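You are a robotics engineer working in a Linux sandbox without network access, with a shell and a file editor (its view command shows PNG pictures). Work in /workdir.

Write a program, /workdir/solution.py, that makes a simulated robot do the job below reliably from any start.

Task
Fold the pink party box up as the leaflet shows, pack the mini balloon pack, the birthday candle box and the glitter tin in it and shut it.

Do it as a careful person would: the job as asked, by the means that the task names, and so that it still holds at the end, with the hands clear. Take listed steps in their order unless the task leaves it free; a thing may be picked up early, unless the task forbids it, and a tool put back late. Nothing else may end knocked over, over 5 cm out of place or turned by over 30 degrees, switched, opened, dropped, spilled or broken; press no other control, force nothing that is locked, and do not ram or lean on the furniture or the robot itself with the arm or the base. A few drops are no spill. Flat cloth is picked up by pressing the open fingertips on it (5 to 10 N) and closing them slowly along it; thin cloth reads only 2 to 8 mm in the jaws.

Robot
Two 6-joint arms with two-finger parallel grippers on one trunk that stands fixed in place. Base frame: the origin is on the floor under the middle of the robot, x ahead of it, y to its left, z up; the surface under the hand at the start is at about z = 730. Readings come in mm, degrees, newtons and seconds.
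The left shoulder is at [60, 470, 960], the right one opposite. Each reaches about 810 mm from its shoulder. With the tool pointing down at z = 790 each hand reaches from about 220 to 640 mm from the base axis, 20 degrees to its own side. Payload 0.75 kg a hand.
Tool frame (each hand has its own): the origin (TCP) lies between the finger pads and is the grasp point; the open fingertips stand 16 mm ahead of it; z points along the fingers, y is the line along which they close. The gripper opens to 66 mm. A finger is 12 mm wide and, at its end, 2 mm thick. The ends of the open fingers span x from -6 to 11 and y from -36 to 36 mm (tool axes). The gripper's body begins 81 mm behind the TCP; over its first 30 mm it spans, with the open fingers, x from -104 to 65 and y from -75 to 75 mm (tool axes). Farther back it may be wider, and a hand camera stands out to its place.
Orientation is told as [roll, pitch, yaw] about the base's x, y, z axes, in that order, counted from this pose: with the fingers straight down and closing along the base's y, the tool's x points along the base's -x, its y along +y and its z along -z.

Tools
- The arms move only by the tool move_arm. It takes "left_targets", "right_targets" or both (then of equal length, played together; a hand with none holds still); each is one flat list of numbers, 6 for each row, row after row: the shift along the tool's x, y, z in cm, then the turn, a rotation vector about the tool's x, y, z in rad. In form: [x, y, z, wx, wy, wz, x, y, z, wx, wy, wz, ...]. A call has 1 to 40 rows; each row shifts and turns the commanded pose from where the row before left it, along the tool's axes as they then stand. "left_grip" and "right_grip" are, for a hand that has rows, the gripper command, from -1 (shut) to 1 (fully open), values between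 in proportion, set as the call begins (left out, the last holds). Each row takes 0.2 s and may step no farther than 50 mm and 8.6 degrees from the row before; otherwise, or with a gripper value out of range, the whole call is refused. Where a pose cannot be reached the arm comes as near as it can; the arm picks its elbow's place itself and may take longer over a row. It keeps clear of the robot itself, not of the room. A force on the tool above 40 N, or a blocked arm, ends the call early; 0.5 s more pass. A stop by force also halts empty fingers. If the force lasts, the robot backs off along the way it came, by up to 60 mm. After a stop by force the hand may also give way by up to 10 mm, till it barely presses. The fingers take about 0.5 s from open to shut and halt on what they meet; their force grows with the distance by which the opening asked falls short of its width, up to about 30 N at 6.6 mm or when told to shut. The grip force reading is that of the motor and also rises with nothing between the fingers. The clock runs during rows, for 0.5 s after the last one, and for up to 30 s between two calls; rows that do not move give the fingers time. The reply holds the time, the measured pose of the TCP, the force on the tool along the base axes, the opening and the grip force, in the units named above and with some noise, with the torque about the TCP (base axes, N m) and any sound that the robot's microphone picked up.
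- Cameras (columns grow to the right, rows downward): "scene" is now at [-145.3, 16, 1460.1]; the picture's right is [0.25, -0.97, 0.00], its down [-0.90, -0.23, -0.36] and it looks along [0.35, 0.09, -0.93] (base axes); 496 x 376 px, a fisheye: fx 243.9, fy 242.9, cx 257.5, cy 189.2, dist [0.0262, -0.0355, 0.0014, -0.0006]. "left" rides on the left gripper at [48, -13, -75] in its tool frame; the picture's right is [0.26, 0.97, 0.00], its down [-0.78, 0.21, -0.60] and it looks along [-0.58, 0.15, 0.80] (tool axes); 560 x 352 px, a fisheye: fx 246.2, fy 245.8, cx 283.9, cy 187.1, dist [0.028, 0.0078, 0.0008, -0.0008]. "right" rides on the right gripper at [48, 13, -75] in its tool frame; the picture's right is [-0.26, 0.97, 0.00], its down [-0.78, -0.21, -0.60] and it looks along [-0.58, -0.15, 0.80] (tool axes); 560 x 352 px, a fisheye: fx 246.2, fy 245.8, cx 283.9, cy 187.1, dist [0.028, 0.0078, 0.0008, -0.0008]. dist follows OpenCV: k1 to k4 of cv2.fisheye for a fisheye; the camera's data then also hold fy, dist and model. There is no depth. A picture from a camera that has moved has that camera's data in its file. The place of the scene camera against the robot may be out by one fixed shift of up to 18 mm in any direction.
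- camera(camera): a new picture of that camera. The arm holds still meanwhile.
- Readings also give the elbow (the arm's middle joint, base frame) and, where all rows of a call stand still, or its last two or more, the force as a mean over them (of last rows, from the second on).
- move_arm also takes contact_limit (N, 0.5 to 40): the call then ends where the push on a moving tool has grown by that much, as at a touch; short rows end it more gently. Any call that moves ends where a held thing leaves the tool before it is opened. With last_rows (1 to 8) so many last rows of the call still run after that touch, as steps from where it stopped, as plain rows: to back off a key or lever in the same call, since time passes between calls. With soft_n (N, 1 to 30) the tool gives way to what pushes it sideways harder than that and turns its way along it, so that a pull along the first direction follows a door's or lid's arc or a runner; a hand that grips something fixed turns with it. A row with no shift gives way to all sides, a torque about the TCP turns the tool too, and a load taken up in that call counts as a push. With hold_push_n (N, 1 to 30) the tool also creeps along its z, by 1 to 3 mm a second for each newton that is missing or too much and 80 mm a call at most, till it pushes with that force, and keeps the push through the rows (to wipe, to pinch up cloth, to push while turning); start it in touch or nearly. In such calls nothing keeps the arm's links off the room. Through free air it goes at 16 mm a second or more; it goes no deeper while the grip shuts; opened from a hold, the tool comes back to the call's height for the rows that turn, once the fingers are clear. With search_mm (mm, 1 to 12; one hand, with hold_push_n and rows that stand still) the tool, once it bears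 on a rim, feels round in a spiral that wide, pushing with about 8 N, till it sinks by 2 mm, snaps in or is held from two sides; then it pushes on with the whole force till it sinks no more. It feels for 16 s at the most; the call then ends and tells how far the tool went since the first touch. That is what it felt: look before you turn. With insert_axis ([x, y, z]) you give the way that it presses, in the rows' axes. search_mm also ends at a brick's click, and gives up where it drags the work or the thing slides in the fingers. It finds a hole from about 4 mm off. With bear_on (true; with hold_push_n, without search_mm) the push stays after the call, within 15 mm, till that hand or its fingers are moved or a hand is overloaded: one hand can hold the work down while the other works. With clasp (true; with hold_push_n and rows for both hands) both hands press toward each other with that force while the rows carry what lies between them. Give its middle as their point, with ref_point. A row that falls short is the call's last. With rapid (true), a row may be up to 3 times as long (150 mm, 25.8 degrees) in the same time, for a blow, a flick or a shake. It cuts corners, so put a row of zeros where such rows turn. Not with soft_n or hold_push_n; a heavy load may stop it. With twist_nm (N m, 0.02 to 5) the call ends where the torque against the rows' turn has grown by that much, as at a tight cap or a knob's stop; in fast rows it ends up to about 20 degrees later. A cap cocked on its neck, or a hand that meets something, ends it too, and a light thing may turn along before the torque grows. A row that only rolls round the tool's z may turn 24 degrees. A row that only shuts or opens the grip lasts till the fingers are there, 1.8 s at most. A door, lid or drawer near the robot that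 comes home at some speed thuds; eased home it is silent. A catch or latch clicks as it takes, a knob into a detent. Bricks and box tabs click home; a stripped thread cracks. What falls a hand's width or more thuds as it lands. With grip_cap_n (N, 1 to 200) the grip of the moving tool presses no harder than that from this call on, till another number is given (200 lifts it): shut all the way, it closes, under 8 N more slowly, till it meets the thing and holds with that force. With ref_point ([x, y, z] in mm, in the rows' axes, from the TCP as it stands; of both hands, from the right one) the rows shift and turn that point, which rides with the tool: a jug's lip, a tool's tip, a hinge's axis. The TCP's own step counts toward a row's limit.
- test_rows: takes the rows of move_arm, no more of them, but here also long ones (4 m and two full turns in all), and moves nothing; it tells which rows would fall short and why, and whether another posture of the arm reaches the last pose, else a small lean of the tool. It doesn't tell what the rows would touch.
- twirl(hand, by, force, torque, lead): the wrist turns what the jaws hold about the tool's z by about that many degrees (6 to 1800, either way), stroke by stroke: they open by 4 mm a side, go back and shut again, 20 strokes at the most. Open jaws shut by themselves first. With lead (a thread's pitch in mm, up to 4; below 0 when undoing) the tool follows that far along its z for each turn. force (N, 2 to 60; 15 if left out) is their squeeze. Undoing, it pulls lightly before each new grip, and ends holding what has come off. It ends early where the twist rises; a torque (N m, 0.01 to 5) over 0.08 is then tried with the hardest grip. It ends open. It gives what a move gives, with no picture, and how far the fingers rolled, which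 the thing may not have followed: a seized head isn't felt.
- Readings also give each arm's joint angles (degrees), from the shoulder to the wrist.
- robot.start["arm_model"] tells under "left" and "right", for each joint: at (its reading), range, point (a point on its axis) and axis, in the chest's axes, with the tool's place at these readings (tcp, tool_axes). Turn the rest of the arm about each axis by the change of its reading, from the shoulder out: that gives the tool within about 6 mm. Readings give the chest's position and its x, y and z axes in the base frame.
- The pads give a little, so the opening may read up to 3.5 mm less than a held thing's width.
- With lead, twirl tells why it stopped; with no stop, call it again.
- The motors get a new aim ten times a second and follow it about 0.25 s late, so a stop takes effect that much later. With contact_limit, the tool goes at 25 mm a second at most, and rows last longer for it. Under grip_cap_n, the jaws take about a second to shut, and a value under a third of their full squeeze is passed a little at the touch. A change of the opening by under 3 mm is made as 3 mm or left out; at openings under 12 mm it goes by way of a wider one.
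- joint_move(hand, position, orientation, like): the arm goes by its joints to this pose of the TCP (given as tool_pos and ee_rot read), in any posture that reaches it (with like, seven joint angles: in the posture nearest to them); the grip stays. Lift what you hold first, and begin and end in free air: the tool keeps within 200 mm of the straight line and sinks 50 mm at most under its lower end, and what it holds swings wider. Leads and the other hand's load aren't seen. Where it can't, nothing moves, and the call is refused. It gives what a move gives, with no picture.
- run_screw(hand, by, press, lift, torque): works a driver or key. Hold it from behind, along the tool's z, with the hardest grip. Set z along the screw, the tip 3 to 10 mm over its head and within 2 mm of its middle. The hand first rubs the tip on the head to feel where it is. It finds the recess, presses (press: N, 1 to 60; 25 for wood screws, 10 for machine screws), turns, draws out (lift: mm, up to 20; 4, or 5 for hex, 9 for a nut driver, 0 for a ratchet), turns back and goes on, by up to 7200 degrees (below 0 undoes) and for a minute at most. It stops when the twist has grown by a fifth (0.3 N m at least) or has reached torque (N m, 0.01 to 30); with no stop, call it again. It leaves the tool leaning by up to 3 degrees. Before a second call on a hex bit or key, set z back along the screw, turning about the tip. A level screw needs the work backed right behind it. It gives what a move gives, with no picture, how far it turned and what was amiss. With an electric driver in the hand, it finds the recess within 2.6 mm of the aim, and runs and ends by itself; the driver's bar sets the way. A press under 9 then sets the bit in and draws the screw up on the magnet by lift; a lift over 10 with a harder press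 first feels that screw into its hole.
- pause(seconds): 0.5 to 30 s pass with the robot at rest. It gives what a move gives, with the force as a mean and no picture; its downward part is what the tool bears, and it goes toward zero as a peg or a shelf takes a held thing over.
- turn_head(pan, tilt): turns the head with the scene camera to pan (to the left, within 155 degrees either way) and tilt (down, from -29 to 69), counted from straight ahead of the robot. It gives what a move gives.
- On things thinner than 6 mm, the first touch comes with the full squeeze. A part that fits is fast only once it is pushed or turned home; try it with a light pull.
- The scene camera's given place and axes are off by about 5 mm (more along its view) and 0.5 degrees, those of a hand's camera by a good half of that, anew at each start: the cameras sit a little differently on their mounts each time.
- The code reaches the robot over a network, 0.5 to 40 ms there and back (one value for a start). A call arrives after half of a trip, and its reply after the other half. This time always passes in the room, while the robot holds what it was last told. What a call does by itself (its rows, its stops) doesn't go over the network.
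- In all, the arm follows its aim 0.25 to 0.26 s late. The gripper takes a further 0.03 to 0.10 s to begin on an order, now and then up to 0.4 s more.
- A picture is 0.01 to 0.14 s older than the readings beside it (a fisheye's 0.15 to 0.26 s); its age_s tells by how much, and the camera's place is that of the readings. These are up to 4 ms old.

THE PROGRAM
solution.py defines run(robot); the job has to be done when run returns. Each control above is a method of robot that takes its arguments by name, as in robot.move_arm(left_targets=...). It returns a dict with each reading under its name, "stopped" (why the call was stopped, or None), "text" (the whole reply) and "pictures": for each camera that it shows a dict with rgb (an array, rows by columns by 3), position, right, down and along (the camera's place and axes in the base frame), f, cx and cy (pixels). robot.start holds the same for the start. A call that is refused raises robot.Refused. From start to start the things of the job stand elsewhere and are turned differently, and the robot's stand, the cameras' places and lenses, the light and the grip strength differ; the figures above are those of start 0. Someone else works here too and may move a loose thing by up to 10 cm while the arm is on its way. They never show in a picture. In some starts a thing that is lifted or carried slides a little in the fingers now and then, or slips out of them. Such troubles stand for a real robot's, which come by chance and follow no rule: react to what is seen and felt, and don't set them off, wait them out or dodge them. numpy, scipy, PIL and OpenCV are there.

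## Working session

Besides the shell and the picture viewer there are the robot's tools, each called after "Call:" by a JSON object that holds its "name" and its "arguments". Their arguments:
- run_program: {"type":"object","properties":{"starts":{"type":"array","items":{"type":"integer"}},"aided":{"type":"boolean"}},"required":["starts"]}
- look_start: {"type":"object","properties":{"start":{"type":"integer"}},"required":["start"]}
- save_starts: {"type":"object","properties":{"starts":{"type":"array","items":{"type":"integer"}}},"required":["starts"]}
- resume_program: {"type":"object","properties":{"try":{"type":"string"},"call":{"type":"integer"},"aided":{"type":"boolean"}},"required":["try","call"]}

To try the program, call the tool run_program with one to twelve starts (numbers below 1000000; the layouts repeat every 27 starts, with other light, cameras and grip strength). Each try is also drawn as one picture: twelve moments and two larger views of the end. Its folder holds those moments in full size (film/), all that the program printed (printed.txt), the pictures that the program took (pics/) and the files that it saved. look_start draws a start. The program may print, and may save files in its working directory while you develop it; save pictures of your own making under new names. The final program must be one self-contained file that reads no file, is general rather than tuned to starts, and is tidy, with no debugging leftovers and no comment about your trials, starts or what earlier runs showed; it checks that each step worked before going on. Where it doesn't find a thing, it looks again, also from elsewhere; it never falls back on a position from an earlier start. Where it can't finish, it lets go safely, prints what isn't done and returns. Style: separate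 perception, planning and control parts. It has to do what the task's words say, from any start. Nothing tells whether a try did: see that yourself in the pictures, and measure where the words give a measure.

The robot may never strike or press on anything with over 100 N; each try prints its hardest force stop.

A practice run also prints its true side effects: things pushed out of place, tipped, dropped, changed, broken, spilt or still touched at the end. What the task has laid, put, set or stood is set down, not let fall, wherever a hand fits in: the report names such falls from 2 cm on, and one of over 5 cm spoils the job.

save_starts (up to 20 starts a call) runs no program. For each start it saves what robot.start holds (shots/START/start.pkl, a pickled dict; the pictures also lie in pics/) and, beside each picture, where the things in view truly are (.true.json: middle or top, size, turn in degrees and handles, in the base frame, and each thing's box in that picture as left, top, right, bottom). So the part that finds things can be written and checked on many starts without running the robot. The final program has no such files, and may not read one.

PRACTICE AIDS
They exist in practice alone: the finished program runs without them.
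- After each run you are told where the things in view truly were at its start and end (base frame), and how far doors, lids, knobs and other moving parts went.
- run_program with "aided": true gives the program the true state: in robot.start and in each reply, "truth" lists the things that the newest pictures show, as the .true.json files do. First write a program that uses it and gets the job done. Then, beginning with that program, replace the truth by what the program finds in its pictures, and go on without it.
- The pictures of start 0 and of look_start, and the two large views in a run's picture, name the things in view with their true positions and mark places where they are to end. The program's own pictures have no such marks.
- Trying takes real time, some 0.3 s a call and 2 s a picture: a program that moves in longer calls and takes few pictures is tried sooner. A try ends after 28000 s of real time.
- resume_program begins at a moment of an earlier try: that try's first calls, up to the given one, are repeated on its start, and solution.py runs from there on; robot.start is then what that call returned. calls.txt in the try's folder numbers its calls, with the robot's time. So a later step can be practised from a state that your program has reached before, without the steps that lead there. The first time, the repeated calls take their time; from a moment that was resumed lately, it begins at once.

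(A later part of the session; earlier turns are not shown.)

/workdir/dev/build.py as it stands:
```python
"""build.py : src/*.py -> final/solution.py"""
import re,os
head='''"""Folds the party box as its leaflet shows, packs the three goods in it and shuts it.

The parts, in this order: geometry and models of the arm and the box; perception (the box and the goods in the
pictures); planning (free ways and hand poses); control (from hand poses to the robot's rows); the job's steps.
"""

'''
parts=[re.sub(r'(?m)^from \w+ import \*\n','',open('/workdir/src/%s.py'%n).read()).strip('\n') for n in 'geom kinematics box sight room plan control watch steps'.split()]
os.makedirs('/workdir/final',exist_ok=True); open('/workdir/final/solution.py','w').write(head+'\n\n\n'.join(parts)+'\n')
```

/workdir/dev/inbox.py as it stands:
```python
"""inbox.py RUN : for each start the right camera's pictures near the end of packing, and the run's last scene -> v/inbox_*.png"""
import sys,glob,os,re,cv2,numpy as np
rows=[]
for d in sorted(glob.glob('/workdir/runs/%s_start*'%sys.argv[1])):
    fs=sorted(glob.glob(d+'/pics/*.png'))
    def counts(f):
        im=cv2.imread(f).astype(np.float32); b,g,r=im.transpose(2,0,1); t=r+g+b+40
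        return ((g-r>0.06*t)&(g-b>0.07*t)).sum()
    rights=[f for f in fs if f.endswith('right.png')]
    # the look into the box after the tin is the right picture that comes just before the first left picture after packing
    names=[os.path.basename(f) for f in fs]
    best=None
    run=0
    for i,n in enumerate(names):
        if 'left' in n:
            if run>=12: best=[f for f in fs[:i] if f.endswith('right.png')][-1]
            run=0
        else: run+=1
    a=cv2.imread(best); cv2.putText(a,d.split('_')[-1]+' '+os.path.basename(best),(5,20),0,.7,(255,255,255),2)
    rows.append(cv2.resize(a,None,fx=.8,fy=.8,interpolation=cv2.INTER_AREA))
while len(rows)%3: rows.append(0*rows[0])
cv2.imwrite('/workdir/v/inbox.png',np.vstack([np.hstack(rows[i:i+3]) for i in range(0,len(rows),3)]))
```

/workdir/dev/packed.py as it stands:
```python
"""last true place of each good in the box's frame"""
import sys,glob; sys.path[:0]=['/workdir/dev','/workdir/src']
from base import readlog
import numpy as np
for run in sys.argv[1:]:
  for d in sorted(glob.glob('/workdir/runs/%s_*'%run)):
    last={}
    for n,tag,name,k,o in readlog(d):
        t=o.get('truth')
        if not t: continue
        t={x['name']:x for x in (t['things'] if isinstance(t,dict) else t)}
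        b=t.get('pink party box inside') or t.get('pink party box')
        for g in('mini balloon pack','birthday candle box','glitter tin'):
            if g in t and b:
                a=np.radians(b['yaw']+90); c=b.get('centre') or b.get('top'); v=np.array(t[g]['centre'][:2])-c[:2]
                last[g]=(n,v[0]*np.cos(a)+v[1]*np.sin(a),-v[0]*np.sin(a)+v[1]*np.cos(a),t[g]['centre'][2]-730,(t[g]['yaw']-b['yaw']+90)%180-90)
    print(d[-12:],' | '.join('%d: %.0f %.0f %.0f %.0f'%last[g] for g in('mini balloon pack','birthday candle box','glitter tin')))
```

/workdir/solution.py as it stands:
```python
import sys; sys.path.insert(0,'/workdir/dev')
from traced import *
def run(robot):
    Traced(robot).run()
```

Call:
{"name": "run_program", "arguments": {"starts": [203,210,123,136], "aided": true}}

```text
start 203: the program ran to its end; ended at 828 s after 515 calls; force stops 0; side effects: none; picture: runs/103_start203/film.png
truly, at the start (base frame, mm): pink party box middle [437.0, 256.0, 731.0], turned -75.0 degrees; mini balloon pack middle [417.0, -91.0, 747.0], turned 102.0 degrees; pink party box inside top [441.0, 257.0, 733.0], turned -75.0 degrees; birthday candle box middle [585.0, -68.0, 747.0], turned 95.0 degrees; glitter tin middle [501.0, -80.0, 747.0], turned 98.0 degrees; goods board middle [501.0, -80.0, 734.0], turned 98.0 degrees; pink party box front wall middle [361.0, 236.0, 731.0], turned to 0.0 degrees (shut 90.0, open 0.0); pink party box left front ear middle [336.0, 335.0, 731.0], turned to -0.0 degrees (shut 90.0, open 0.0); pink party box right inner wall middle [481.0, 90.0, 731.0], turned to -0.0 degrees (shut 90.0, open 0.0); pink party box right front ear middle [388.0, 137.0, 731.0], turned to -0.0 degrees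 (shut 90.0, open 0.0); pink party box left outer wall middle [408.0, 363.0, 731.0], turned to -0.0 degrees (shut 90.0, open 0.0); pink party box right wall top middle [473.0, 119.0, 731.0], turned to -0.0 degrees (shut 90.0, open 0.0); pink party box left wall top middle [400.0, 393.0, 731.0], turned to -0.0 degrees (shut 90.0, open 0.0); pink party box right outer wall middle [465.0, 149.0, 731.0], turned to -0.0 degrees (shut 90.0, open 0.0); pink party box left inner wall middle [393.0, 422.0, 731.0], turned to -0.0 degrees (shut 90.0, open 0.0); pink party box back wall middle [513.0, 276.0, 731.0], turned to -0.0 degrees (shut 90.0, open 0.0)
truly, at the end (base frame, mm): pink party box inside top [328.0, 108.0, 733.0], turned -89.0 degrees; pink party box right wall top middle [326.0, 28.0, 787.0], turned to 82.4 degrees (shut 90.0, open 0.0); pink party box right outer wall middle [326.0, 25.0, 759.0], turned to 89.5 degrees (shut 90.0, open 0.0); pink party box right inner wall middle [326.0, 32.0, 761.0], turned to 96.8 degrees (shut 90.0, open 0.0); pink party box right lid wing middle [326.0, 38.0, 764.0], turned to 95.4 degrees (shut 90.0, open 0.0); pink party box left wall top middle [323.0, 188.0, 787.0], turned to 84.0 degrees (shut 90.0, open 0.0); goods board middle [501.0, -80.0, 734.0], turned 98.0 degrees; pink party box left outer wall middle [323.0, 192.0, 759.0], turned to 89.5 degrees (shut 90.0, open 0.0); pink party box left inner wall middle [323.0, 185.0, 761.0], turned to 95.2 degrees (shut 90.0, open 0.0); pink party box lid middle [325.0, 108.0, 784.0], turned to 91.4 degrees (shut 90.0, open 0.0); pink party box left front ear middle [293.0, 188.0, 758.0], turned to 89.4 degrees (shut 90.0, open 0.0); pink party box back wall middle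 [375.0, 109.0, 759.0], turned to 91.2 degrees (shut 90.0, open 0.0); pink party box tuck flap middle [276.0, 107.0, 758.0], turned to 88.1 degrees (shut 90.0, open 0.0); pink party box front wall middle [273.0, 107.0, 759.0], turned to 89.3 degrees (shut 90.0, open 0.0)
truly, parts that move: pink party box front wall turns from 90 (shut) to 0 (open) degrees: 0 at the start, 0 to 139 on the way, 89.3 at the end; pink party box left front ear turns from 90 (shut) to 0 (open) degrees: -0 at the start, -6 to 140.6 on the way, 89.4 at the end; pink party box right inner wall turns from 90 (shut) to 0 (open) degrees: -0 at the start, -3.4 to 110 on the way, 96.8 at the end; pink party box right front ear turns from 90 (shut) to 0 (open) degrees: -0 at the start, -6 to 134.4 on the way, 89.4 at the end; pink party box left outer wall turns from 90 (shut) to 0 (open) degrees: -0 at the start, -0.1 to 90.5 on the way, 89.5 at the end; pink party box right wall top turns from 90 (shut) to 0 (open) degrees: -0 at the start, -1.4 to 99.3 on the way, 82.4 at the end; pink party box left wall top turns from 90 (shut) to 0 (open) degrees: -0 at the start, -0 to 98.1 on the way, 84 at the end; pink party box right outer wall turns from 90 (shut) to 0 (open) degrees: -0 at the start, -6.3 to 90.5 on the way, 89.5 at the end
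The box is folded, packed and shut.

start 210: the program ran to its end; ended at 827 s after 508 calls; force stops 0; side effects: none; picture: runs/103_start210/film.png
truly, at the start (base frame, mm): pink party box middle [297.0, 240.0, 731.0], turned -78.0 degrees; mini balloon pack middle [410.0, -115.0, 747.0], turned -81.0 degrees; pink party box inside top [301.0, 241.0, 733.0], turned -78.0 degrees; birthday candle box middle [241.0, -131.0, 747.0], turned -88.0 degrees; glitter tin middle [326.0, -123.0, 747.0], turned -85.0 degrees; pink party box left lid wing middle [431.0, 363.0, 731.0], turned to 0.0 degrees (shut 90.0, open 0.0); pink party box tuck flap middle [522.0, 288.0, 731.0], turned to -0.0 degrees (shut 90.0, open 0.0); pink party box lid middle [450.0, 273.0, 731.0], turned to -0.0 degrees (shut 90.0, open 0.0); pink party box left back ear middle [351.0, 356.0, 731.0], turned to 0.0 degrees (shut 90.0, open 0.0); pink party box back wall middle [374.0, 256.0, 731.0], turned to -0.0 degrees (shut 90.0, open 0.0); goods board middle [326.0, -123.0, 734.0], turned -85.0 degrees; link plug middle [618.0, 256.0, 738.0], turned 11.0 degrees; pink party box right lid wing middle [470.0, 183.0, 731.0], turned to 0.0 degrees (shut 90.0, open 0.0); pink party box left outer wall middle [274.0, 348.0, 731.0], turned to -0.0 degrees (shut 90.0, open 0.0); link plug middle [662.0, 256.0, 738.0], turned 14.0 degrees; pink party box left wall top middle [267.0, 378.0, 731.0], turned to -0.0 degrees (shut 90.0, open 0.0)
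truly, at the end (base frame, mm): pink party box inside top [325.0, 109.0, 733.0], turned -89.0 degrees; goods board middle [326.0, -123.0, 734.0], turned -85.0 degrees; pink party box right wall top middle [323.0, 29.0, 787.0], turned to 82.1 degrees (shut 90.0, open 0.0); pink party box right outer wall middle [323.0, 25.0, 759.0], turned to 89.5 degrees (shut 90.0, open 0.0); pink party box right inner wall middle [323.0, 32.0, 761.0], turned to 97.1 degrees (shut 90.0, open 0.0); pink party box right lid wing middle [323.0, 38.0, 764.0], turned to 94.5 degrees (shut 90.0, open 0.0); pink party box left wall top middle [319.0, 189.0, 787.0], turned to 82.8 degrees (shut 90.0, open 0.0); pink party box left outer wall middle [319.0, 192.0, 759.0], turned to 89.5 degrees (shut 90.0, open 0.0); pink party box left inner wall middle [319.0, 185.0, 761.0], turned to 96.4 degrees (shut 90.0, open 0.0); pink party box left front ear middle [289.0, 188.0, 758.0], turned to 89.4 degrees (shut 90.0, open 0.0); pink party box lid middle [321.0, 109.0, 784.0], turned to 91.3 degrees (shut 90.0, open 0.0); pink party box back wall middle [372.0, 110.0, 759.0], turned to 91.3 degrees (shut 90.0, open 0.0); pink party box tuck flap middle [272.0, 108.0, 758.0], turned to 88.3 degrees (shut 90.0, open 0.0); pink party box front wall middle [269.0, 108.0, 759.0], turned to 89.2 degrees (shut 90.0, open 0.0); link lead middle [640.0, -147.0, 733.0]; link plug middle [618.0, -14.0, 738.0], turned 166.0 degrees
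truly, parts that move: pink party box left lid wing turns from 90 (shut) to 0 (open) degrees: 0 at the start, -5.1 to 163.3 on the way, 96.8 at the end; pink party box tuck flap turns from 90 (shut) to 0 (open) degrees: -0 at the start, -0 to 122.7 on the way, 88.3 at the end; pink party box lid turns from 90 (shut) to 0 (open) degrees: -0 at the start, -1.3 to 91.3 on the way, 91.3 at the end; pink party box left back ear turns from 90 (shut) to 0 (open) degrees: 0 at the start, -2.7 to 143.1 on the way, 89.4 at the end; pink party box back wall turns from 90 (shut) to 0 (open) degrees: -0 at the start, -0.9 to 136.6 on the way, 91.3 at the end; pink party box right lid wing turns from 90 (shut) to 0 (open) degrees: 0 at the start, -0.7 to 163.7 on the way, 94.5 at the end; pink party box left outer wall turns from 90 (shut) to 0 (open) degrees: -0 at the start, -0.2 to 90.5 on the way, 89.5 at the end; pink party box left wall top turns from 90 (shut) to 0 (open) degrees: -0 at the start, -0 to 97.7 on the way, 82.8 at the end
The box is folded, packed and shut.

start 123: the program ran to its end; ended at 828 s after 509 calls; force stops 0; side effects: none; picture: runs/103_start123/film.png
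truly, at the start (base frame, mm): pink party box middle [342.0, 213.0, 731.0], turned -75.0 degrees; mini balloon pack middle [525.0, -195.0, 747.0], turned -121.0 degrees; pink party box inside top [346.0, 215.0, 733.0], turned -75.0 degrees; birthday candle box middle [387.0, -97.0, 747.0], turned -128.0 degrees; glitter tin middle [456.0, -146.0, 747.0], turned -125.0 degrees; pink party box right front ear middle [293.0, 95.0, 731.0], turned to -0.0 degrees (shut 90.0, open 0.0); pink party box right outer wall middle [371.0, 106.0, 731.0], turned to -0.0 degrees (shut 90.0, open 0.0); pink party box front wall middle [266.0, 193.0, 731.0], turned to 0.0 degrees (shut 90.0, open 0.0); pink party box right wall top middle [379.0, 76.0, 731.0], turned to -0.0 degrees (shut 90.0, open 0.0); goods board middle [456.0, -146.0, 734.0], turned -125.0 degrees; pink party box right inner wall middle [386.0, 48.0, 731.0], turned to -0.0 degrees (shut 90.0, open 0.0); pink party box right back ear middle [443.0, 135.0, 731.0], turned to 0.0 degrees (shut 90.0, open 0.0); pink party box back wall middle [418.0, 234.0, 731.0], turned to -0.0 degrees (shut 90.0, open 0.0); pink party box left front ear middle [240.0, 292.0, 731.0], turned to -0.0 degrees (shut 90.0, open 0.0); pink party box left outer wall middle [313.0, 321.0, 731.0], turned to -0.0 degrees (shut 90.0, open 0.0); pink party box left back ear middle [390.0, 332.0, 731.0], turned to 0.0 degrees (shut 90.0, open 0.0)
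truly, at the end (base frame, mm): pink party box inside top [328.0, 104.0, 733.0], turned -90.0 degrees; pink party box right wall top middle [325.0, 24.0, 787.0], turned to 81.8 degrees (shut 90.0, open 0.0); goods board middle [456.0, -146.0, 734.0], turned -125.0 degrees; pink party box right outer wall middle [325.0, 21.0, 759.0], turned to 89.5 degrees (shut 90.0, open 0.0); pink party box right inner wall middle [325.0, 28.0, 761.0], turned to 97.3 degrees (shut 90.0, open 0.0); pink party box right lid wing middle [326.0, 34.0, 764.0], turned to 96.1 degrees (shut 90.0, open 0.0); pink party box left wall top middle [324.0, 185.0, 787.0], turned to 83.5 degrees (shut 90.0, open 0.0); pink party box left outer wall middle [324.0, 188.0, 759.0], turned to 89.5 degrees (shut 90.0, open 0.0); pink party box left inner wall middle [324.0, 181.0, 761.0], turned to 95.7 degrees (shut 90.0, open 0.0); pink party box left front ear middle [295.0, 184.0, 758.0], turned to 89.4 degrees (shut 90.0, open 0.0); pink party box lid middle [325.0, 104.0, 784.0], turned to 91.4 degrees (shut 90.0, open 0.0); pink party box back wall middle [375.0, 105.0, 759.0], turned to 91.2 degrees (shut 90.0, open 0.0); pink party box tuck flap middle [276.0, 104.0, 758.0], turned to 88.1 degrees (shut 90.0, open 0.0); pink party box front wall middle [273.0, 104.0, 759.0], turned to 89.2 degrees (shut 90.0, open 0.0)
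truly, parts that move: pink party box right front ear turns from 90 (shut) to 0 (open) degrees: -0 at the start, -4.4 to 135.9 on the way, 89.4 at the end; pink party box right outer wall turns from 90 (shut) to 0 (open) degrees: -0 at the start, -5.8 to 90.4 on the way, 89.5 at the end; pink party box front wall turns from 90 (shut) to 0 (open) degrees: 0 at the start, 0 to 137.9 on the way, 89.2 at the end; pink party box right wall top turns from 90 (shut) to 0 (open) degrees: -0 at the start, -2.8 to 99.5 on the way, 81.8 at the end; pink party box right inner wall turns from 90 (shut) to 0 (open) degrees: -0 at the start, -2.9 to 109.2 on the way, 97.3 at the end; pink party box right back ear turns from 90 (shut) to 0 (open) degrees: 0 at the start, -1.4 to 137.7 on the way, 89.4 at the end; pink party box back wall turns from 90 (shut) to 0 (open) degrees: -0 at the start, -0.1 to 135.6 on the way, 91.2 at the end; pink party box left front ear turns from 90 (shut) to 0 (open) degrees: -0 at the start, -4.4 to 142.4 on the way, 89.4 at the end
The box is folded, packed and shut.

start 136: the program ran to its end; ended at 842 s after 513 calls; force stops 0; side effects: none; picture: runs/103_start136/film.png
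truly, at the start (base frame, mm): pink party box middle [309.0, 226.0, 731.0], turned -98.0 degrees; mini balloon pack middle [439.0, -95.0, 747.0], turned -37.0 degrees; pink party box inside top [313.0, 226.0, 733.0], turned -98.0 degrees; birthday candle box middle [329.0, -225.0, 747.0], turned -44.0 degrees; glitter tin middle [384.0, -160.0, 747.0], turned -41.0 degrees; goods board middle [384.0, -160.0, 734.0], turned -41.0 degrees; pink party box back wall middle [388.0, 215.0, 731.0], turned to -0.0 degrees (shut 90.0, open 0.0); pink party box left back ear middle [400.0, 317.0, 731.0], turned to 0.0 degrees (shut 90.0, open 0.0); pink party box left outer wall middle [325.0, 336.0, 731.0], turned to -0.0 degrees (shut 90.0, open 0.0); pink party box right back ear middle [372.0, 114.0, 731.0], turned to 0.0 degrees (shut 90.0, open 0.0); pink party box right inner wall middle [286.0, 56.0, 731.0], turned to -0.0 degrees (shut 90.0, open 0.0); pink party box front wall middle [232.0, 237.0, 731.0], turned to 0.0 degrees (shut 90.0, open 0.0); pink party box lid middle [464.0, 205.0, 731.0], turned to -0.0 degrees (shut 90.0, open 0.0); pink party box right outer wall middle [294.0, 116.0, 731.0], turned to -0.0 degrees (shut 90.0, open 0.0); link lead middle [640.0, -147.0, 733.0]; pink party box left wall top middle [329.0, 367.0, 731.0], turned to -0.0 degrees (shut 90.0, open 0.0)
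truly, at the end (base frame, mm): pink party box inside top [323.0, 108.0, 733.0], turned -88.0 degrees; goods board middle [384.0, -160.0, 734.0], turned -41.0 degrees; pink party box right wall top middle [321.0, 28.0, 787.0], turned to 85.1 degrees (shut 90.0, open 0.0); pink party box right outer wall middle [321.0, 25.0, 759.0], turned to 89.5 degrees (shut 90.0, open 0.0); pink party box right inner wall middle [321.0, 32.0, 760.0], turned to 94.1 degrees (shut 90.0, open 0.0); pink party box right lid wing middle [321.0, 38.0, 764.0], turned to 95.8 degrees (shut 90.0, open 0.0); pink party box left wall top middle [317.0, 188.0, 787.0], turned to 82.9 degrees (shut 90.0, open 0.0); pink party box left outer wall middle [316.0, 192.0, 759.0], turned to 89.5 degrees (shut 90.0, open 0.0); pink party box left inner wall middle [317.0, 185.0, 761.0], turned to 96.3 degrees (shut 90.0, open 0.0); pink party box left front ear middle [287.0, 188.0, 758.0], turned to 89.4 degrees (shut 90.0, open 0.0); pink party box lid middle [319.0, 108.0, 784.0], turned to 91.3 degrees (shut 90.0, open 0.0); pink party box back wall middle [370.0, 110.0, 759.0], turned to 91.2 degrees (shut 90.0, open 0.0); pink party box tuck flap middle [270.0, 107.0, 758.0], turned to 88.2 degrees (shut 90.0, open 0.0); pink party box front wall middle [267.0, 107.0, 759.0], turned to 89.2 degrees (shut 90.0, open 0.0); box leaflet middle [645.0, 578.0, 863.0], turned -73.0 degrees; link lead middle [640.0, -147.0, 733.0]
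truly, parts that move: pink party box back wall turns from 90 (shut) to 0 (open) degrees: -0 at the start, -0.5 to 136.2 on the way, 91.2 at the end; pink party box left back ear turns from 90 (shut) to 0 (open) degrees: 0 at the start, -3 to 141.5 on the way, 89.4 at the end; pink party box left outer wall turns from 90 (shut) to 0 (open) degrees: -0 at the start, -0.2 to 90.5 on the way, 89.5 at the end; pink party box right back ear turns from 90 (shut) to 0 (open) degrees: 0 at the start, -1.4 to 139.8 on the way, 89.5 at the end; pink party box right inner wall turns from 90 (shut) to 0 (open) degrees: -0 at the start, -3.6 to 109.7 on the way, 94.1 at the end; pink party box front wall turns from 90 (shut) to 0 (open) degrees: 0 at the start, 0 to 138.1 on the way, 89.2 at the end; pink party box lid turns from 90 (shut) to 0 (open) degrees: -0 at the start, -5.4 to 91.3 on the way, 91.3 at the end; pink party box right outer wall turns from 90 (shut) to 0 (open) degrees: -0 at the start, -6.8 to 90.5 on the way, 89.5 at the end
The box is folded, packed and shut.
```

```bash
cd /workdir && for s in 203 210 123 136; do echo $s; grep -A9 "tuck_lid:599" runs/103_start$s/trace.txt | cut -c1-130 | sed 's/<shut_lid//' | head -8; done; python3 dev/packed.py 103
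```

```text
203
210
123
136
103_start123 502: 7 2 11 0 | 502: 3 2 27 1 | 502: 4 0 43 -15
103_start136 506: 6 3 11 0 | 506: -3 2 27 0 | 506: 3 1 43 27
103_start203 508: 3 -0 11 0 | 508: -2 -2 27 0 | 508: 3 -1 43 88
103_start210 501: 1 1 11 1 | 501: 0 1 27 0 | 501: -1 1 43 64
```

```bash
cd /workdir && for s in 203 210 123 136; do echo $s; grep -E "tuck_lid:6|shut_lid:" runs/103_start$s/trace.txt | grep -v LOOK | cut -c1-130 | sed 's/<shut_lid//' | head -7; done
```

```text
203
494 787s tuck_lid:600 l [-28 15 74] e[-4 -3 2] g35.8 F[-2 3 9] lid=73 tf=114
495 788s tuck_lid:602 l [-31 17 73] e[-1 -4 2] g39.8 F[4 -7 -3] tf=100
496 789s tuck_lid:602 l [-33 20 72] e[1 -1 1] g45.9 F[5 -8 -3] 
497 790s tuck_lid:602 l [-36 20 70] e[1 -2 2] g54.0 F[6 -6 -1] 
498 791s tuck_lid:602 l [-42 20 69] e[2 -1 3] g66.1 F[4 -6 -1] 
499 792s shut_lid:610 l [-44 20 56] e[1 -1 2] g66.1 F[3 -1 6] lid=86 tf=93
500 793s shut_lid:612 l [-49 25 50] e[-4 3 -4] g66.1 F[3 -2 5] lid=91 tf=88
210
487 785s tuck_lid:600 l [-23 18 77] e[-3 -2 4] g36.3 F[-1 -0 8] lid=67 tf=123
488 786s tuck_lid:602 l [-26 19 77] e[1 -4 4] g41.4 F[5 -8 -1] tf=109
489 787s tuck_lid:602 l [-27 22 76] e[2 -2 4] g46.9 F[6 -8 -2] tf=104
490 788s tuck_lid:602 l [-28 22 75] e[6 -2 5] g54.3 F[7 -6 1] 
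491 789s tuck_lid:602 l [-33 24 72] e[6 -0 4] g65.9 F[8 -6 -2] 
492 790s shut_lid:610 l [-38 25 59] e[4 0 2] g65.9 F[4 -1 5] lid=82 tf=96
493 791s shut_lid:612 l [-44 29 50] e[-2 5 -6] g65.9 F[2 -2 5] lid=91 tf=88
123
488 786s tuck_lid:600 l [-28 21 72] e[-4 -2 1] g36.3 F[-1 1 9] lid=75 tf=114
489 786s tuck_lid:602 l [-31 22 71] e[0 -4 1] g40.8 F[5 -9 -2] tf=100
490 788s tuck_lid:602 l [-32 26 69] e[1 -1 1] g46.9 F[7 -7 -2] 
491 789s tuck_lid:602 l [-35 27 68] e[3 -0 2] g54.2 F[7 -7 -1] 
492 790s tuck_lid:602 l [-39 27 66] e[4 -1 2] g66.0 F[6 -7 -1] 
493 791s shut_lid:610 l [-42 27 55] e[3 -1 2] g66.0 F[2 -1 6] lid=87 tf=93
494 792s shut_lid:612 l [-45 29 50] e[-0 2 -2] g66.0 F[2 -2 8] lid=91 tf=88
136
492 800s tuck_lid:600 l [-26 20 73] e[-4 -2 2] g35.1 F[-2 -1 9] lid=72 tf=115
493 800s tuck_lid:602 l [-29 22 71] e[-0 -3 2] g40.2 F[5 -8 -2] tf=101
494 801s tuck_lid:602 l [-30 24 70] e[1 -1 1] g46.3 F[6 -8 -3] 
495 802s tuck_lid:602 l [-33 25 68] e[3 -0 1] g54.6 F[6 -8 -2] 
496 804s tuck_lid:602 l [-38 25 67] e[4 -1 2] g65.9 F[7 -8 -2] 
497 805s shut_lid:610 l [-40 26 56] e[3 -0 3] g65.8 F[3 -1 6] lid=84 tf=95
498 806s shut_lid:612 l [-44 28 48] e[-0 2 -4] g65.9 F[3 -2 5] lid=91 tf=88
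```

```bash
cd /workdir && python3 dev/build.py && cp final/solution.py solution.py && python3 -c "
import importlib.util
s=importlib.util.spec_from_file_location('s','solution.py');m=importlib.util.module_from_spec(s);s.loader.exec_module(m);print(m.run)" && awk 'length>120' solution.py | wc -l && md5sum solution.py && cp solution.py old/solution_104.py && diff old/solution_098.py solution.py
```

```text
<function run at 0x7f0c5ac7a7a0>
0
7c82e4542edf36209e52a4cbdce568a5  solution.py
1066a1067
>         self.bearing = reply[s + "_contact_force"][2]
1362c1363
< DRAG_PRESS = 14.0
---
> DRAG_PRESS = 12.0
1432,1433c1433,1436
<             arm.push = arm.push + DRAG_PRESS * TABLE_FRICTION * unit(way)
<             self.move(arm, [pose(way + 4 * unit(way)) @ arm.goal], speed=60)
---
>             down = arm.push = arm.push + np.clip(arm.bearing - 16, 0, 7) * Z
>             self.move(arm, [arm.goal])
>             arm.push = down + DRAG_PRESS * TABLE_FRICTION * unit(way)
>             self.move(arm, [pose(way + 4 * unit(way)) @ arm.goal], speed=30)
1435c1438
<             arm.push = -DRAG_PRESS * Z
---
>             arm.push = down
1948,1949c1951,1952
<         self.move(arm, [lid_hand(box, 74, TUCKED, 50, 1)], gap=50)
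<         self.move(arm, [lid_hand(box, 77, TUCKED, OPENING, 1)], gap=OPENING)
---
>         for lid, gap in ((77, span + 5), (77, span + 11), (78, span + 19), (79, OPENING)):
>             self.move(arm, [lid_hand(box, lid, TUCKED, gap, 1)], gap=gap)
```

Call:
{"name": "run_program", "arguments": {"starts": [212,213,214,215,216,217,218,219,220,221,222,223]}}

```text
start 212: the program ran to its end; ended at 826 s after 523 calls; force stops 0; side effects: none; picture: runs/104_start212/film.png
truly, at the start (base frame, mm): pink party box middle [388.0, 224.0, 731.0], turned -97.0 degrees; mini balloon pack middle [413.0, -243.0, 747.0], turned 177.0 degrees; pink party box inside top [392.0, 224.0, 733.0], turned -97.0 degrees; birthday candle box middle [432.0, -75.0, 747.0], turned 170.0 degrees; glitter tin middle [423.0, -159.0, 747.0], turned 173.0 degrees; pink party box right outer wall middle [375.0, 114.0, 731.0], turned to -0.0 degrees (shut 90.0, open 0.0); pink party box back wall middle [467.0, 215.0, 731.0], turned to -0.0 degrees (shut 90.0, open 0.0); pink party box right back ear middle [454.0, 114.0, 731.0], turned to 0.0 degrees (shut 90.0, open 0.0); pink party box right wall top middle [372.0, 84.0, 731.0], turned to -0.0 degrees (shut 90.0, open 0.0); pink party box front wall middle [310.0, 234.0, 731.0], turned to 0.0 degrees (shut 90.0, open 0.0); pink party box right front ear middle [299.0, 132.0, 731.0], turned to -0.0 degrees (shut 90.0, open 0.0); pink party box right inner wall middle [368.0, 54.0, 731.0], turned to -0.0 degrees (shut 90.0, open 0.0); pink party box lid middle [544.0, 206.0, 731.0], turned to -0.0 degrees (shut 90.0, open 0.0); pink party box right lid wing middle [534.0, 115.0, 731.0], turned to 0.0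 degrees (shut 90.0, open 0.0); pink party box left outer wall middle [401.0, 335.0, 731.0], turned to -0.0 degrees (shut 90.0, open 0.0); goods board middle [423.0, -159.0, 734.0], turned 173.0 degrees
truly, at the end (base frame, mm): pink party box inside top [318.0, 106.0, 733.0], turned -90.0 degrees; pink party box right wall top middle [314.0, 26.0, 787.0], turned to 82.4 degrees (shut 90.0, open 0.0); goods board middle [423.0, -159.0, 734.0], turned 173.0 degrees; pink party box right outer wall middle [314.0, 23.0, 759.0], turned to 89.5 degrees (shut 90.0, open 0.0); pink party box right inner wall middle [314.0, 30.0, 761.0], turned to 96.8 degrees (shut 90.0, open 0.0); pink party box right lid wing middle [315.0, 36.0, 764.0], turned to 95.9 degrees (shut 90.0, open 0.0); pink party box left wall top middle [314.0, 187.0, 787.0], turned to 83.9 degrees (shut 90.0, open 0.0); pink party box left outer wall middle [314.0, 190.0, 759.0], turned to 89.5 degrees (shut 90.0, open 0.0); pink party box left inner wall middle [314.0, 183.0, 761.0], turned to 95.3 degrees (shut 90.0, open 0.0); pink party box left front ear middle [285.0, 186.0, 758.0], turned to 89.4 degrees (shut 90.0, open 0.0); pink party box lid middle [315.0, 106.0, 784.0], turned to 91.3 degrees (shut 90.0, open 0.0); pink party box back wall middle [365.0, 106.0, 759.0], turned to 91.2 degrees (shut 90.0, open 0.0); pink party box tuck flap middle [266.0, 106.0, 758.0], turned to 88.2 degrees (shut 90.0, open 0.0); pink party box front wall middle [263.0, 106.0, 759.0], turned to 89.2 degrees (shut 90.0, open 0.0)
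truly, parts that move: pink party box right outer wall turns from 90 (shut) to 0 (open) degrees: -0 at the start, -5.6 to 90.5 on the way, 89.5 at the end; pink party box back wall turns from 90 (shut) to 0 (open) degrees: -0 at the start, -0.2 to 134.9 on the way, 91.2 at the end; pink party box right back ear turns from 90 (shut) to 0 (open) degrees: 0 at the start, -0.6 to 139.1 on the way, 89.4 at the end; pink party box right wall top turns from 90 (shut) to 0 (open) degrees: -0 at the start, -2.4 to 99.5 on the way, 82.4 at the end; pink party box front wall turns from 90 (shut) to 0 (open) degrees: 0 at the start, 0 to 138.1 on the way, 89.2 at the end; pink party box right front ear turns from 90 (shut) to 0 (open) degrees: -0 at the start, -4.5 to 133.9 on the way, 89.4 at the end; pink party box right inner wall turns from 90 (shut) to 0 (open) degrees: -0 at the start, -3 to 109.9 on the way, 96.8 at the end; pink party box lid turns from 90 (shut) to 0 (open) degrees: -0 at the start, -1.3 to 91.3 on the way, 91.3 at the end
The box is folded, packed and shut.

start 213: the program ran to its end; ended at 813 s after 513 calls; force stops 0; side effects: none; picture: runs/104_start213/film.png
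truly, at the start (base frame, mm): pink party box middle [316.0, 146.0, 731.0], turned -112.0 degrees; mini balloon pack middle [453.0, -152.0, 747.0], turned -93.0 degrees; pink party box inside top [319.0, 145.0, 733.0], turned -112.0 degrees; birthday candle box middle [284.0, -131.0, 747.0], turned -100.0 degrees; glitter tin middle [368.0, -142.0, 747.0], turned -97.0 degrees; pink party box back wall middle [389.0, 116.0, 731.0], turned to -0.0 degrees (shut 90.0, open 0.0); pink party box front wall middle [243.0, 176.0, 731.0], turned to 0.0 degrees (shut 90.0, open 0.0); pink party box right outer wall middle [273.0, 44.0, 731.0], turned to -0.0 degrees (shut 90.0, open 0.0); pink party box right back ear middle [348.0, 22.0, 731.0], turned to 0.0 degrees (shut 90.0, open 0.0); goods board middle [368.0, -142.0, 734.0], turned -97.0 degrees; pink party box left outer wall middle [358.0, 249.0, 731.0], turned to -0.0 degrees (shut 90.0, open 0.0); pink party box left back ear middle [426.0, 211.0, 731.0], turned to 0.0 degrees (shut 90.0, open 0.0); pink party box right inner wall middle [250.0, -13.0, 731.0], turned to -0.0 degrees (shut 90.0, open 0.0); pink party box right wall top middle [262.0, 15.0, 731.0], turned to -0.0 degrees (shut 90.0, open 0.0); pink party box lid middle [460.0, 87.0, 731.0], turned to -0.0 degrees (shut 90.0, open 0.0); pink party box right front ear middle [205.0, 81.0, 731.0], turned to -0.0 degrees (shut 90.0, open 0.0)
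truly, at the end (base frame, mm): pink party box inside top [327.0, 106.0, 733.0], turned -91.0 degrees; goods board middle [368.0, -142.0, 734.0], turned -97.0 degrees; pink party box right wall top middle [322.0, 26.0, 787.0], turned to 81.2 degrees (shut 90.0, open 0.0); pink party box right outer wall middle [322.0, 23.0, 759.0], turned to 89.5 degrees (shut 90.0, open 0.0); pink party box right inner wall middle [322.0, 30.0, 761.0], turned to 98.0 degrees (shut 90.0, open 0.0); pink party box right lid wing middle [323.0, 36.0, 764.0], turned to 96.2 degrees (shut 90.0, open 0.0); pink party box left wall top middle [324.0, 186.0, 787.0], turned to 84.4 degrees (shut 90.0, open 0.0); pink party box left outer wall middle [324.0, 190.0, 759.0], turned to 89.5 degrees (shut 90.0, open 0.0); pink party box left inner wall middle [324.0, 182.0, 760.0], turned to 94.8 degrees (shut 90.0, open 0.0); pink party box lid middle [324.0, 106.0, 784.0], turned to 91.5 degrees (shut 90.0, open 0.0); pink party box left front ear middle [295.0, 187.0, 758.0], turned to 89.4 degrees (shut 90.0, open 0.0); pink party box back wall middle [374.0, 106.0, 759.0], turned to 91.1 degrees (shut 90.0, open 0.0); pink party box tuck flap middle [274.0, 107.0, 758.0], turned to 88.0 degrees (shut 90.0, open 0.0); pink party box front wall middle [271.0, 107.0, 759.0], turned to 89.3 degrees (shut 90.0, open 0.0); box leaflet middle [637.0, 587.0, 863.0], turned -77.0 degrees; link lead middle [640.0, -147.0, 733.0]
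truly, parts that move: pink party box back wall turns from 90 (shut) to 0 (open) degrees: -0 at the start, -0.8 to 136.3 on the way, 91.1 at the end; pink party box front wall turns from 90 (shut) to 0 (open) degrees: 0 at the start, 0 to 137.9 on the way, 89.3 at the end; pink party box right outer wall turns from 90 (shut) to 0 (open) degrees: -0 at the start, -6.9 to 90.5 on the way, 89.5 at the end; pink party box right back ear turns from 90 (shut) to 0 (open) degrees: 0 at the start, -1.4 to 138.6 on the way, 90 at the end; pink party box left outer wall turns from 90 (shut) to 0 (open) degrees: -0 at the start, -0.2 to 90.5 on the way, 89.5 at the end; pink party box left back ear turns from 90 (shut) to 0 (open) degrees: 0 at the start, -2.1 to 140.7 on the way, 89.4 at the end; pink party box right inner wall turns from 90 (shut) to 0 (open) degrees: -0 at the start, -3.5 to 109.9 on the way, 98 at the end; pink party box right wall top turns from 90 (shut) to 0 (open) degrees: -0 at the start, -1.3 to 99.4 on the way, 81.2 at the end
The box is folded, packed and shut.

start 214: the program ran to its end; ended at 822 s after 521 calls; force stops 0; side effects: none; picture: runs/104_start214/film.png
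truly, at the start (base frame, mm): pink party box middle [442.0, 234.0, 731.0], turned -59.0 degrees; mini balloon pack middle [536.0, -141.0, 747.0], turned -93.0 degrees; pink party box inside top [445.0, 236.0, 733.0], turned -59.0 degrees; birthday candle box middle [368.0, -120.0, 747.0], turned -100.0 degrees; glitter tin middle [452.0, -131.0, 747.0], turned -97.0 degrees; pink party box left back ear middle [456.0, 362.0, 731.0], turned to 0.0 degrees (shut 90.0, open 0.0); pink party box back wall middle [510.0, 275.0, 731.0], turned to -0.0 degrees (shut 90.0, open 0.0); pink party box left outer wall middle [385.0, 329.0, 731.0], turned to -0.0 degrees (shut 90.0, open 0.0); pink party box left wall top middle [369.0, 356.0, 731.0], turned to -0.0 degrees (shut 90.0, open 0.0); pink party box left lid wing middle [529.0, 394.0, 731.0], turned to 0.0 degrees (shut 90.0, open 0.0); pink party box lid middle [576.0, 315.0, 731.0], turned to -0.0 degrees (shut 90.0, open 0.0); pink party box left inner wall middle [353.0, 382.0, 731.0], turned to -0.0 degrees (shut 90.0, open 0.0); pink party box left front ear middle [323.0, 282.0, 731.0], turned to -0.0 degrees (shut 90.0, open 0.0); pink party box front wall middle [375.0, 194.0, 731.0], turned to 0.0 degrees (shut 90.0, open 0.0); goods board middle [452.0, -131.0, 734.0], turned -97.0 degrees; pink party box right back ear middle [561.0, 187.0, 731.0], turned to 0.0 degrees (shut 90.0, open 0.0)
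truly, at the end (base frame, mm): pink party box inside top [323.0, 114.0, 733.0], turned -89.0 degrees; pink party box right wall top middle [321.0, 34.0, 787.0], turned to 87.6 degrees (shut 90.0, open 0.0); goods board middle [452.0, -131.0, 734.0], turned -97.0 degrees; pink party box right outer wall middle [321.0, 31.0, 759.0], turned to 89.5 degrees (shut 90.0, open 0.0); pink party box right inner wall middle [321.0, 38.0, 760.0], turned to 91.7 degrees (shut 90.0, open 0.0); pink party box right lid wing middle [321.0, 44.0, 764.0], turned to 95.1 degrees (shut 90.0, open 0.0); pink party box left wall top middle [318.0, 194.0, 787.0], turned to 86.0 degrees (shut 90.0, open 0.0); pink party box left outer wall middle [318.0, 198.0, 759.0], turned to 89.5 degrees (shut 90.0, open 0.0); pink party box left inner wall middle [318.0, 191.0, 760.0], turned to 93.3 degrees (shut 90.0, open 0.0); pink party box left front ear middle [288.0, 194.0, 758.0], turned to 89.4 degrees (shut 90.0, open 0.0); pink party box lid middle [320.0, 114.0, 784.0], turned to 91.2 degrees (shut 90.0, open 0.0); pink party box back wall middle [370.0, 115.0, 759.0], turned to 91.3 degrees (shut 90.0, open 0.0); pink party box tuck flap middle [270.0, 113.0, 758.0], turned to 88.3 degrees (shut 90.0, open 0.0); pink party box front wall middle [267.0, 113.0, 759.0], turned to 89.2 degrees (shut 90.0, open 0.0)
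truly, parts that move: pink party box left back ear turns from 90 (shut) to 0 (open) degrees: 0 at the start, -1.8 to 140.5 on the way, 89.4 at the end; pink party box back wall turns from 90 (shut) to 0 (open) degrees: -0 at the start, -0.2 to 135.5 on the way, 91.3 at the end; pink party box left outer wall turns from 90 (shut) to 0 (open) degrees: -0 at the start, -0.1 to 90.5 on the way, 89.5 at the end; pink party box left wall top turns from 90 (shut) to 0 (open) degrees: -0 at the start, -0 to 99.5 on the way, 86 at the end; pink party box left lid wing turns from 90 (shut) to 0 (open) degrees: 0 at the start, -1.9 to 164.3 on the way, 97.5 at the end; pink party box lid turns from 90 (shut) to 0 (open) degrees: -0 at the start, -1.2 to 91.3 on the way, 91.2 at the end; pink party box left inner wall turns from 90 (shut) to 0 (open) degrees: -0 at the start, -1.9 to 110 on the way, 93.3 at the end; pink party box left front ear turns from 90 (shut) to 0 (open) degrees: -0 at the start, -3.1 to 138.7 on the way, 89.4 at the end
The box is folded, packed and shut.

start 215: the program ran to its end; ended at 806 s after 491 calls; force stops 0; side effects: none; picture: runs/104_start215/film.png
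truly, at the start (base frame, mm): pink party box middle [366.0, 224.0, 731.0], turned -82.0 degrees; mini balloon pack middle [538.0, -92.0, 747.0], turned -75.0 degrees; pink party box inside top [370.0, 225.0, 733.0], turned -82.0 degrees; birthday candle box middle [371.0, -126.0, 747.0], turned -82.0 degrees; glitter tin middle [455.0, -109.0, 747.0], turned -79.0 degrees; pink party box back wall middle [444.0, 236.0, 731.0], turned to -0.0 degrees (shut 90.0, open 0.0); pink party box left back ear middle [428.0, 337.0, 731.0], turned to 0.0 degrees (shut 90.0, open 0.0); pink party box left outer wall middle [350.0, 334.0, 731.0], turned to -0.0 degrees (shut 90.0, open 0.0); goods board middle [455.0, -109.0, 734.0], turned -79.0 degrees; pink party box lid middle [521.0, 247.0, 731.0], turned to -0.0 degrees (shut 90.0, open 0.0); pink party box front wall middle [288.0, 213.0, 731.0], turned to 0.0 degrees (shut 90.0, open 0.0); pink party box left wall top middle [345.0, 365.0, 731.0], turned to -0.0 degrees (shut 90.0, open 0.0); pink party box right back ear middle [457.0, 134.0, 731.0], turned to 0.0 degrees (shut 90.0, open 0.0); pink party box right outer wall middle [382.0, 115.0, 731.0], turned to -0.0 degrees (shut 90.0, open 0.0); pink party box left lid wing middle [508.0, 338.0, 731.0], turned to 0.0 degrees (shut 90.0, open 0.0); pink party box left front ear middle [274.0, 314.0, 731.0], turned to -0.0 degrees (shut 90.0, open 0.0)
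truly, at the end (base frame, mm): pink party box inside top [329.0, 108.0, 733.0], turned -89.0 degrees; pink party box right wall top middle [327.0, 28.0, 787.0], turned to 84.6 degrees (shut 90.0, open 0.0); goods board middle [455.0, -109.0, 734.0], turned -79.0 degrees; pink party box right outer wall middle [327.0, 24.0, 759.0], turned to 89.5 degrees (shut 90.0, open 0.0); pink party box right inner wall middle [327.0, 31.0, 760.0], turned to 94.6 degrees (shut 90.0, open 0.0); pink party box right lid wing middle [327.0, 37.0, 764.0], turned to 93.8 degrees (shut 90.0, open 0.0); pink party box left wall top middle [324.0, 188.0, 787.0], turned to 83.9 degrees (shut 90.0, open 0.0); pink party box left outer wall middle [324.0, 191.0, 759.0], turned to 89.5 degrees (shut 90.0, open 0.0); pink party box left inner wall middle [324.0, 184.0, 761.0], turned to 95.4 degrees (shut 90.0, open 0.0); pink party box lid middle [326.0, 108.0, 784.0], turned to 91.5 degrees (shut 90.0, open 0.0); pink party box left front ear middle [295.0, 188.0, 758.0], turned to 89.4 degrees (shut 90.0, open 0.0); pink party box back wall middle [376.0, 109.0, 759.0], turned to 91.1 degrees (shut 90.0, open 0.0); pink party box tuck flap middle [277.0, 107.0, 758.0], turned to 88.0 degrees (shut 90.0, open 0.0); pink party box front wall middle [274.0, 107.0, 759.0], turned to 89.3 degrees (shut 90.0, open 0.0)
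truly, parts that move: pink party box back wall turns from 90 (shut) to 0 (open) degrees: -0 at the start, -0.7 to 135.1 on the way, 91.1 at the end; pink party box left back ear turns from 90 (shut) to 0 (open) degrees: 0 at the start, -1.6 to 139.2 on the way, 89.4 at the end; pink party box left outer wall turns from 90 (shut) to 0 (open) degrees: -0 at the start, -0.1 to 90.5 on the way, 89.5 at the end; pink party box lid turns from 90 (shut) to 0 (open) degrees: -0 at the start, -1.4 to 91.5 on the way, 91.5 at the end; pink party box front wall turns from 90 (shut) to 0 (open) degrees: 0 at the start, 0 to 137.9 on the way, 89.3 at the end; pink party box left wall top turns from 90 (shut) to 0 (open) degrees: -0 at the start, -0 to 99.9 on the way, 83.9 at the end; pink party box right back ear turns from 90 (shut) to 0 (open) degrees: 0 at the start, -0.8 to 138.2 on the way, 89.4 at the end; pink party box right outer wall turns from 90 (shut) to 0 (open) degrees: -0 at the start, -6.9 to 90.5 on the way, 89.5 at the end
The box is folded, packed and shut.

start 216: the program ran to its end; ended at 829 s after 507 calls; force stops 0; side effects: none; picture: runs/104_start216/film.png
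truly, at the start (base frame, mm): pink party box middle [308.0, 209.0, 731.0], turned -98.0 degrees; mini balloon pack middle [395.0, -74.0, 747.0], turned -16.0 degrees; pink party box inside top [312.0, 209.0, 733.0], turned -98.0 degrees; birthday candle box middle [337.0, -234.0, 747.0], turned -23.0 degrees; glitter tin middle [366.0, -154.0, 747.0], turned -20.0 degrees; goods board middle [366.0, -154.0, 734.0], turned -20.0 degrees; pink party box right inner wall middle [285.0, 39.0, 731.0], turned to -0.0 degrees (shut 90.0, open 0.0); pink party box right wall top middle [289.0, 69.0, 731.0], turned to -0.0 degrees (shut 90.0, open 0.0); pink party box back wall middle [387.0, 198.0, 731.0], turned to -0.0 degrees (shut 90.0, open 0.0); pink party box right back ear middle [371.0, 97.0, 731.0], turned to 0.0 degrees (shut 90.0, open 0.0); pink party box right outer wall middle [293.0, 99.0, 731.0], turned to -0.0 degrees (shut 90.0, open 0.0); pink party box lid middle [463.0, 188.0, 731.0], turned to -0.0 degrees (shut 90.0, open 0.0); pink party box left back ear middle [399.0, 300.0, 731.0], turned to 0.0 degrees (shut 90.0, open 0.0); pink party box right lid wing middle [451.0, 97.0, 731.0], turned to 0.0 degrees (shut 90.0, open 0.0); pink party box left outer wall middle [323.0, 319.0, 731.0], turned to -0.0 degrees (shut 90.0, open 0.0); pink party box left lid wing middle [476.0, 279.0, 731.0], turned to 0.0 degrees (shut 90.0, open 0.0)
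truly, at the end (base frame, mm): pink party box inside top [319.0, 109.0, 733.0], turned -89.0 degrees; goods board middle [366.0, -154.0, 734.0], turned -20.0 degrees; pink party box right wall top middle [317.0, 29.0, 787.0], turned to 82.7 degrees (shut 90.0, open 0.0); pink party box right outer wall middle [317.0, 25.0, 759.0], turned to 89.5 degrees (shut 90.0, open 0.0); pink party box right inner wall middle [317.0, 33.0, 761.0], turned to 96.5 degrees (shut 90.0, open 0.0); pink party box right lid wing middle [317.0, 39.0, 764.0], turned to 94.5 degrees (shut 90.0, open 0.0); pink party box left wall top middle [314.0, 189.0, 787.0], turned to 84.2 degrees (shut 90.0, open 0.0); pink party box left outer wall middle [314.0, 192.0, 759.0], turned to 89.5 degrees (shut 90.0, open 0.0); pink party box left inner wall middle [314.0, 185.0, 761.0], turned to 95.1 degrees (shut 90.0, open 0.0); pink party box lid middle [316.0, 109.0, 784.0], turned to 91.3 degrees (shut 90.0, open 0.0); pink party box left front ear middle [284.0, 189.0, 758.0], turned to 89.4 degrees (shut 90.0, open 0.0); pink party box back wall middle [366.0, 110.0, 759.0], turned to 91.3 degrees (shut 90.0, open 0.0); pink party box tuck flap middle [266.0, 108.0, 758.0], turned to 88.2 degrees (shut 90.0, open 0.0); pink party box front wall middle [263.0, 108.0, 759.0], turned to 89.2 degrees (shut 90.0, open 0.0); box leaflet middle [637.0, 585.0, 863.0], turned -98.0 degrees; link plug middle [618.0, -14.0, 738.0], turned 166.0 degrees
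truly, parts that move: pink party box right inner wall turns from 90 (shut) to 0 (open) degrees: -0 at the start, -3.3 to 110 on the way, 96.5 at the end; pink party box right wall top turns from 90 (shut) to 0 (open) degrees: -0 at the start, -2 to 99.3 on the way, 82.7 at the end; pink party box back wall turns from 90 (shut) to 0 (open) degrees: -0 at the start, -0.2 to 134.6 on the way, 91.3 at the end; pink party box right back ear turns from 90 (shut) to 0 (open) degrees: 0 at the start, -0.2 to 140.7 on the way, 89.4 at the end; pink party box right outer wall turns from 90 (shut) to 0 (open) degrees: -0 at the start, -6.2 to 90.5 on the way, 89.5 at the end; pink party box lid turns from 90 (shut) to 0 (open) degrees: -0 at the start, -0.9 to 91.3 on the way, 91.3 at the end; pink party box left back ear turns from 90 (shut) to 0 (open) degrees: 0 at the start, -2.5 to 142.5 on the way, 89.4 at the end; pink party box right lid wing turns from 90 (shut) to 0 (open) degrees: 0 at the start, -0.8 to 159.3 on the way, 94.5 at the end
The box is folded, packed and shut.

start 217: the program ran to its end; ended at 860 s after 539 calls; force stops 1, the hardest at 40 N; side effects: none; picture: runs/104_start217/film.png
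truly, at the start (base frame, mm): pink party box middle [309.0, 226.0, 731.0], turned -98.0 degrees; mini balloon pack middle [439.0, -95.0, 747.0], turned -37.0 degrees; pink party box inside top [313.0, 226.0, 733.0], turned -98.0 degrees; birthday candle box middle [329.0, -225.0, 747.0], turned -44.0 degrees; glitter tin middle [384.0, -160.0, 747.0], turned -41.0 degrees; pink party box back wall middle [388.0, 215.0, 731.0], turned to -0.0 degrees (shut 90.0, open 0.0); pink party box left back ear middle [400.0, 317.0, 731.0], turned to 0.0 degrees (shut 90.0, open 0.0); pink party box left outer wall middle [325.0, 336.0, 731.0], turned to -0.0 degrees (shut 90.0, open 0.0); pink party box front wall middle [232.0, 237.0, 731.0], turned to 0.0 degrees (shut 90.0, open 0.0); pink party box right back ear middle [372.0, 114.0, 731.0], turned to 0.0 degrees (shut 90.0, open 0.0); pink party box lid middle [464.0, 205.0, 731.0], turned to -0.0 degrees (shut 90.0, open 0.0); pink party box right outer wall middle [294.0, 116.0, 731.0], turned to -0.0 degrees (shut 90.0, open 0.0); pink party box left wall top middle [329.0, 367.0, 731.0], turned to -0.0 degrees (shut 90.0, open 0.0); pink party box left front ear middle [247.0, 338.0, 731.0], turned to -0.0 degrees (shut 90.0, open 0.0); pink party box left lid wing middle [478.0, 296.0, 731.0], turned to 0.0 degrees (shut 90.0, open 0.0); pink party box right wall top middle [290.0, 86.0, 731.0], turned to -0.0 degrees (shut 90.0, open 0.0)
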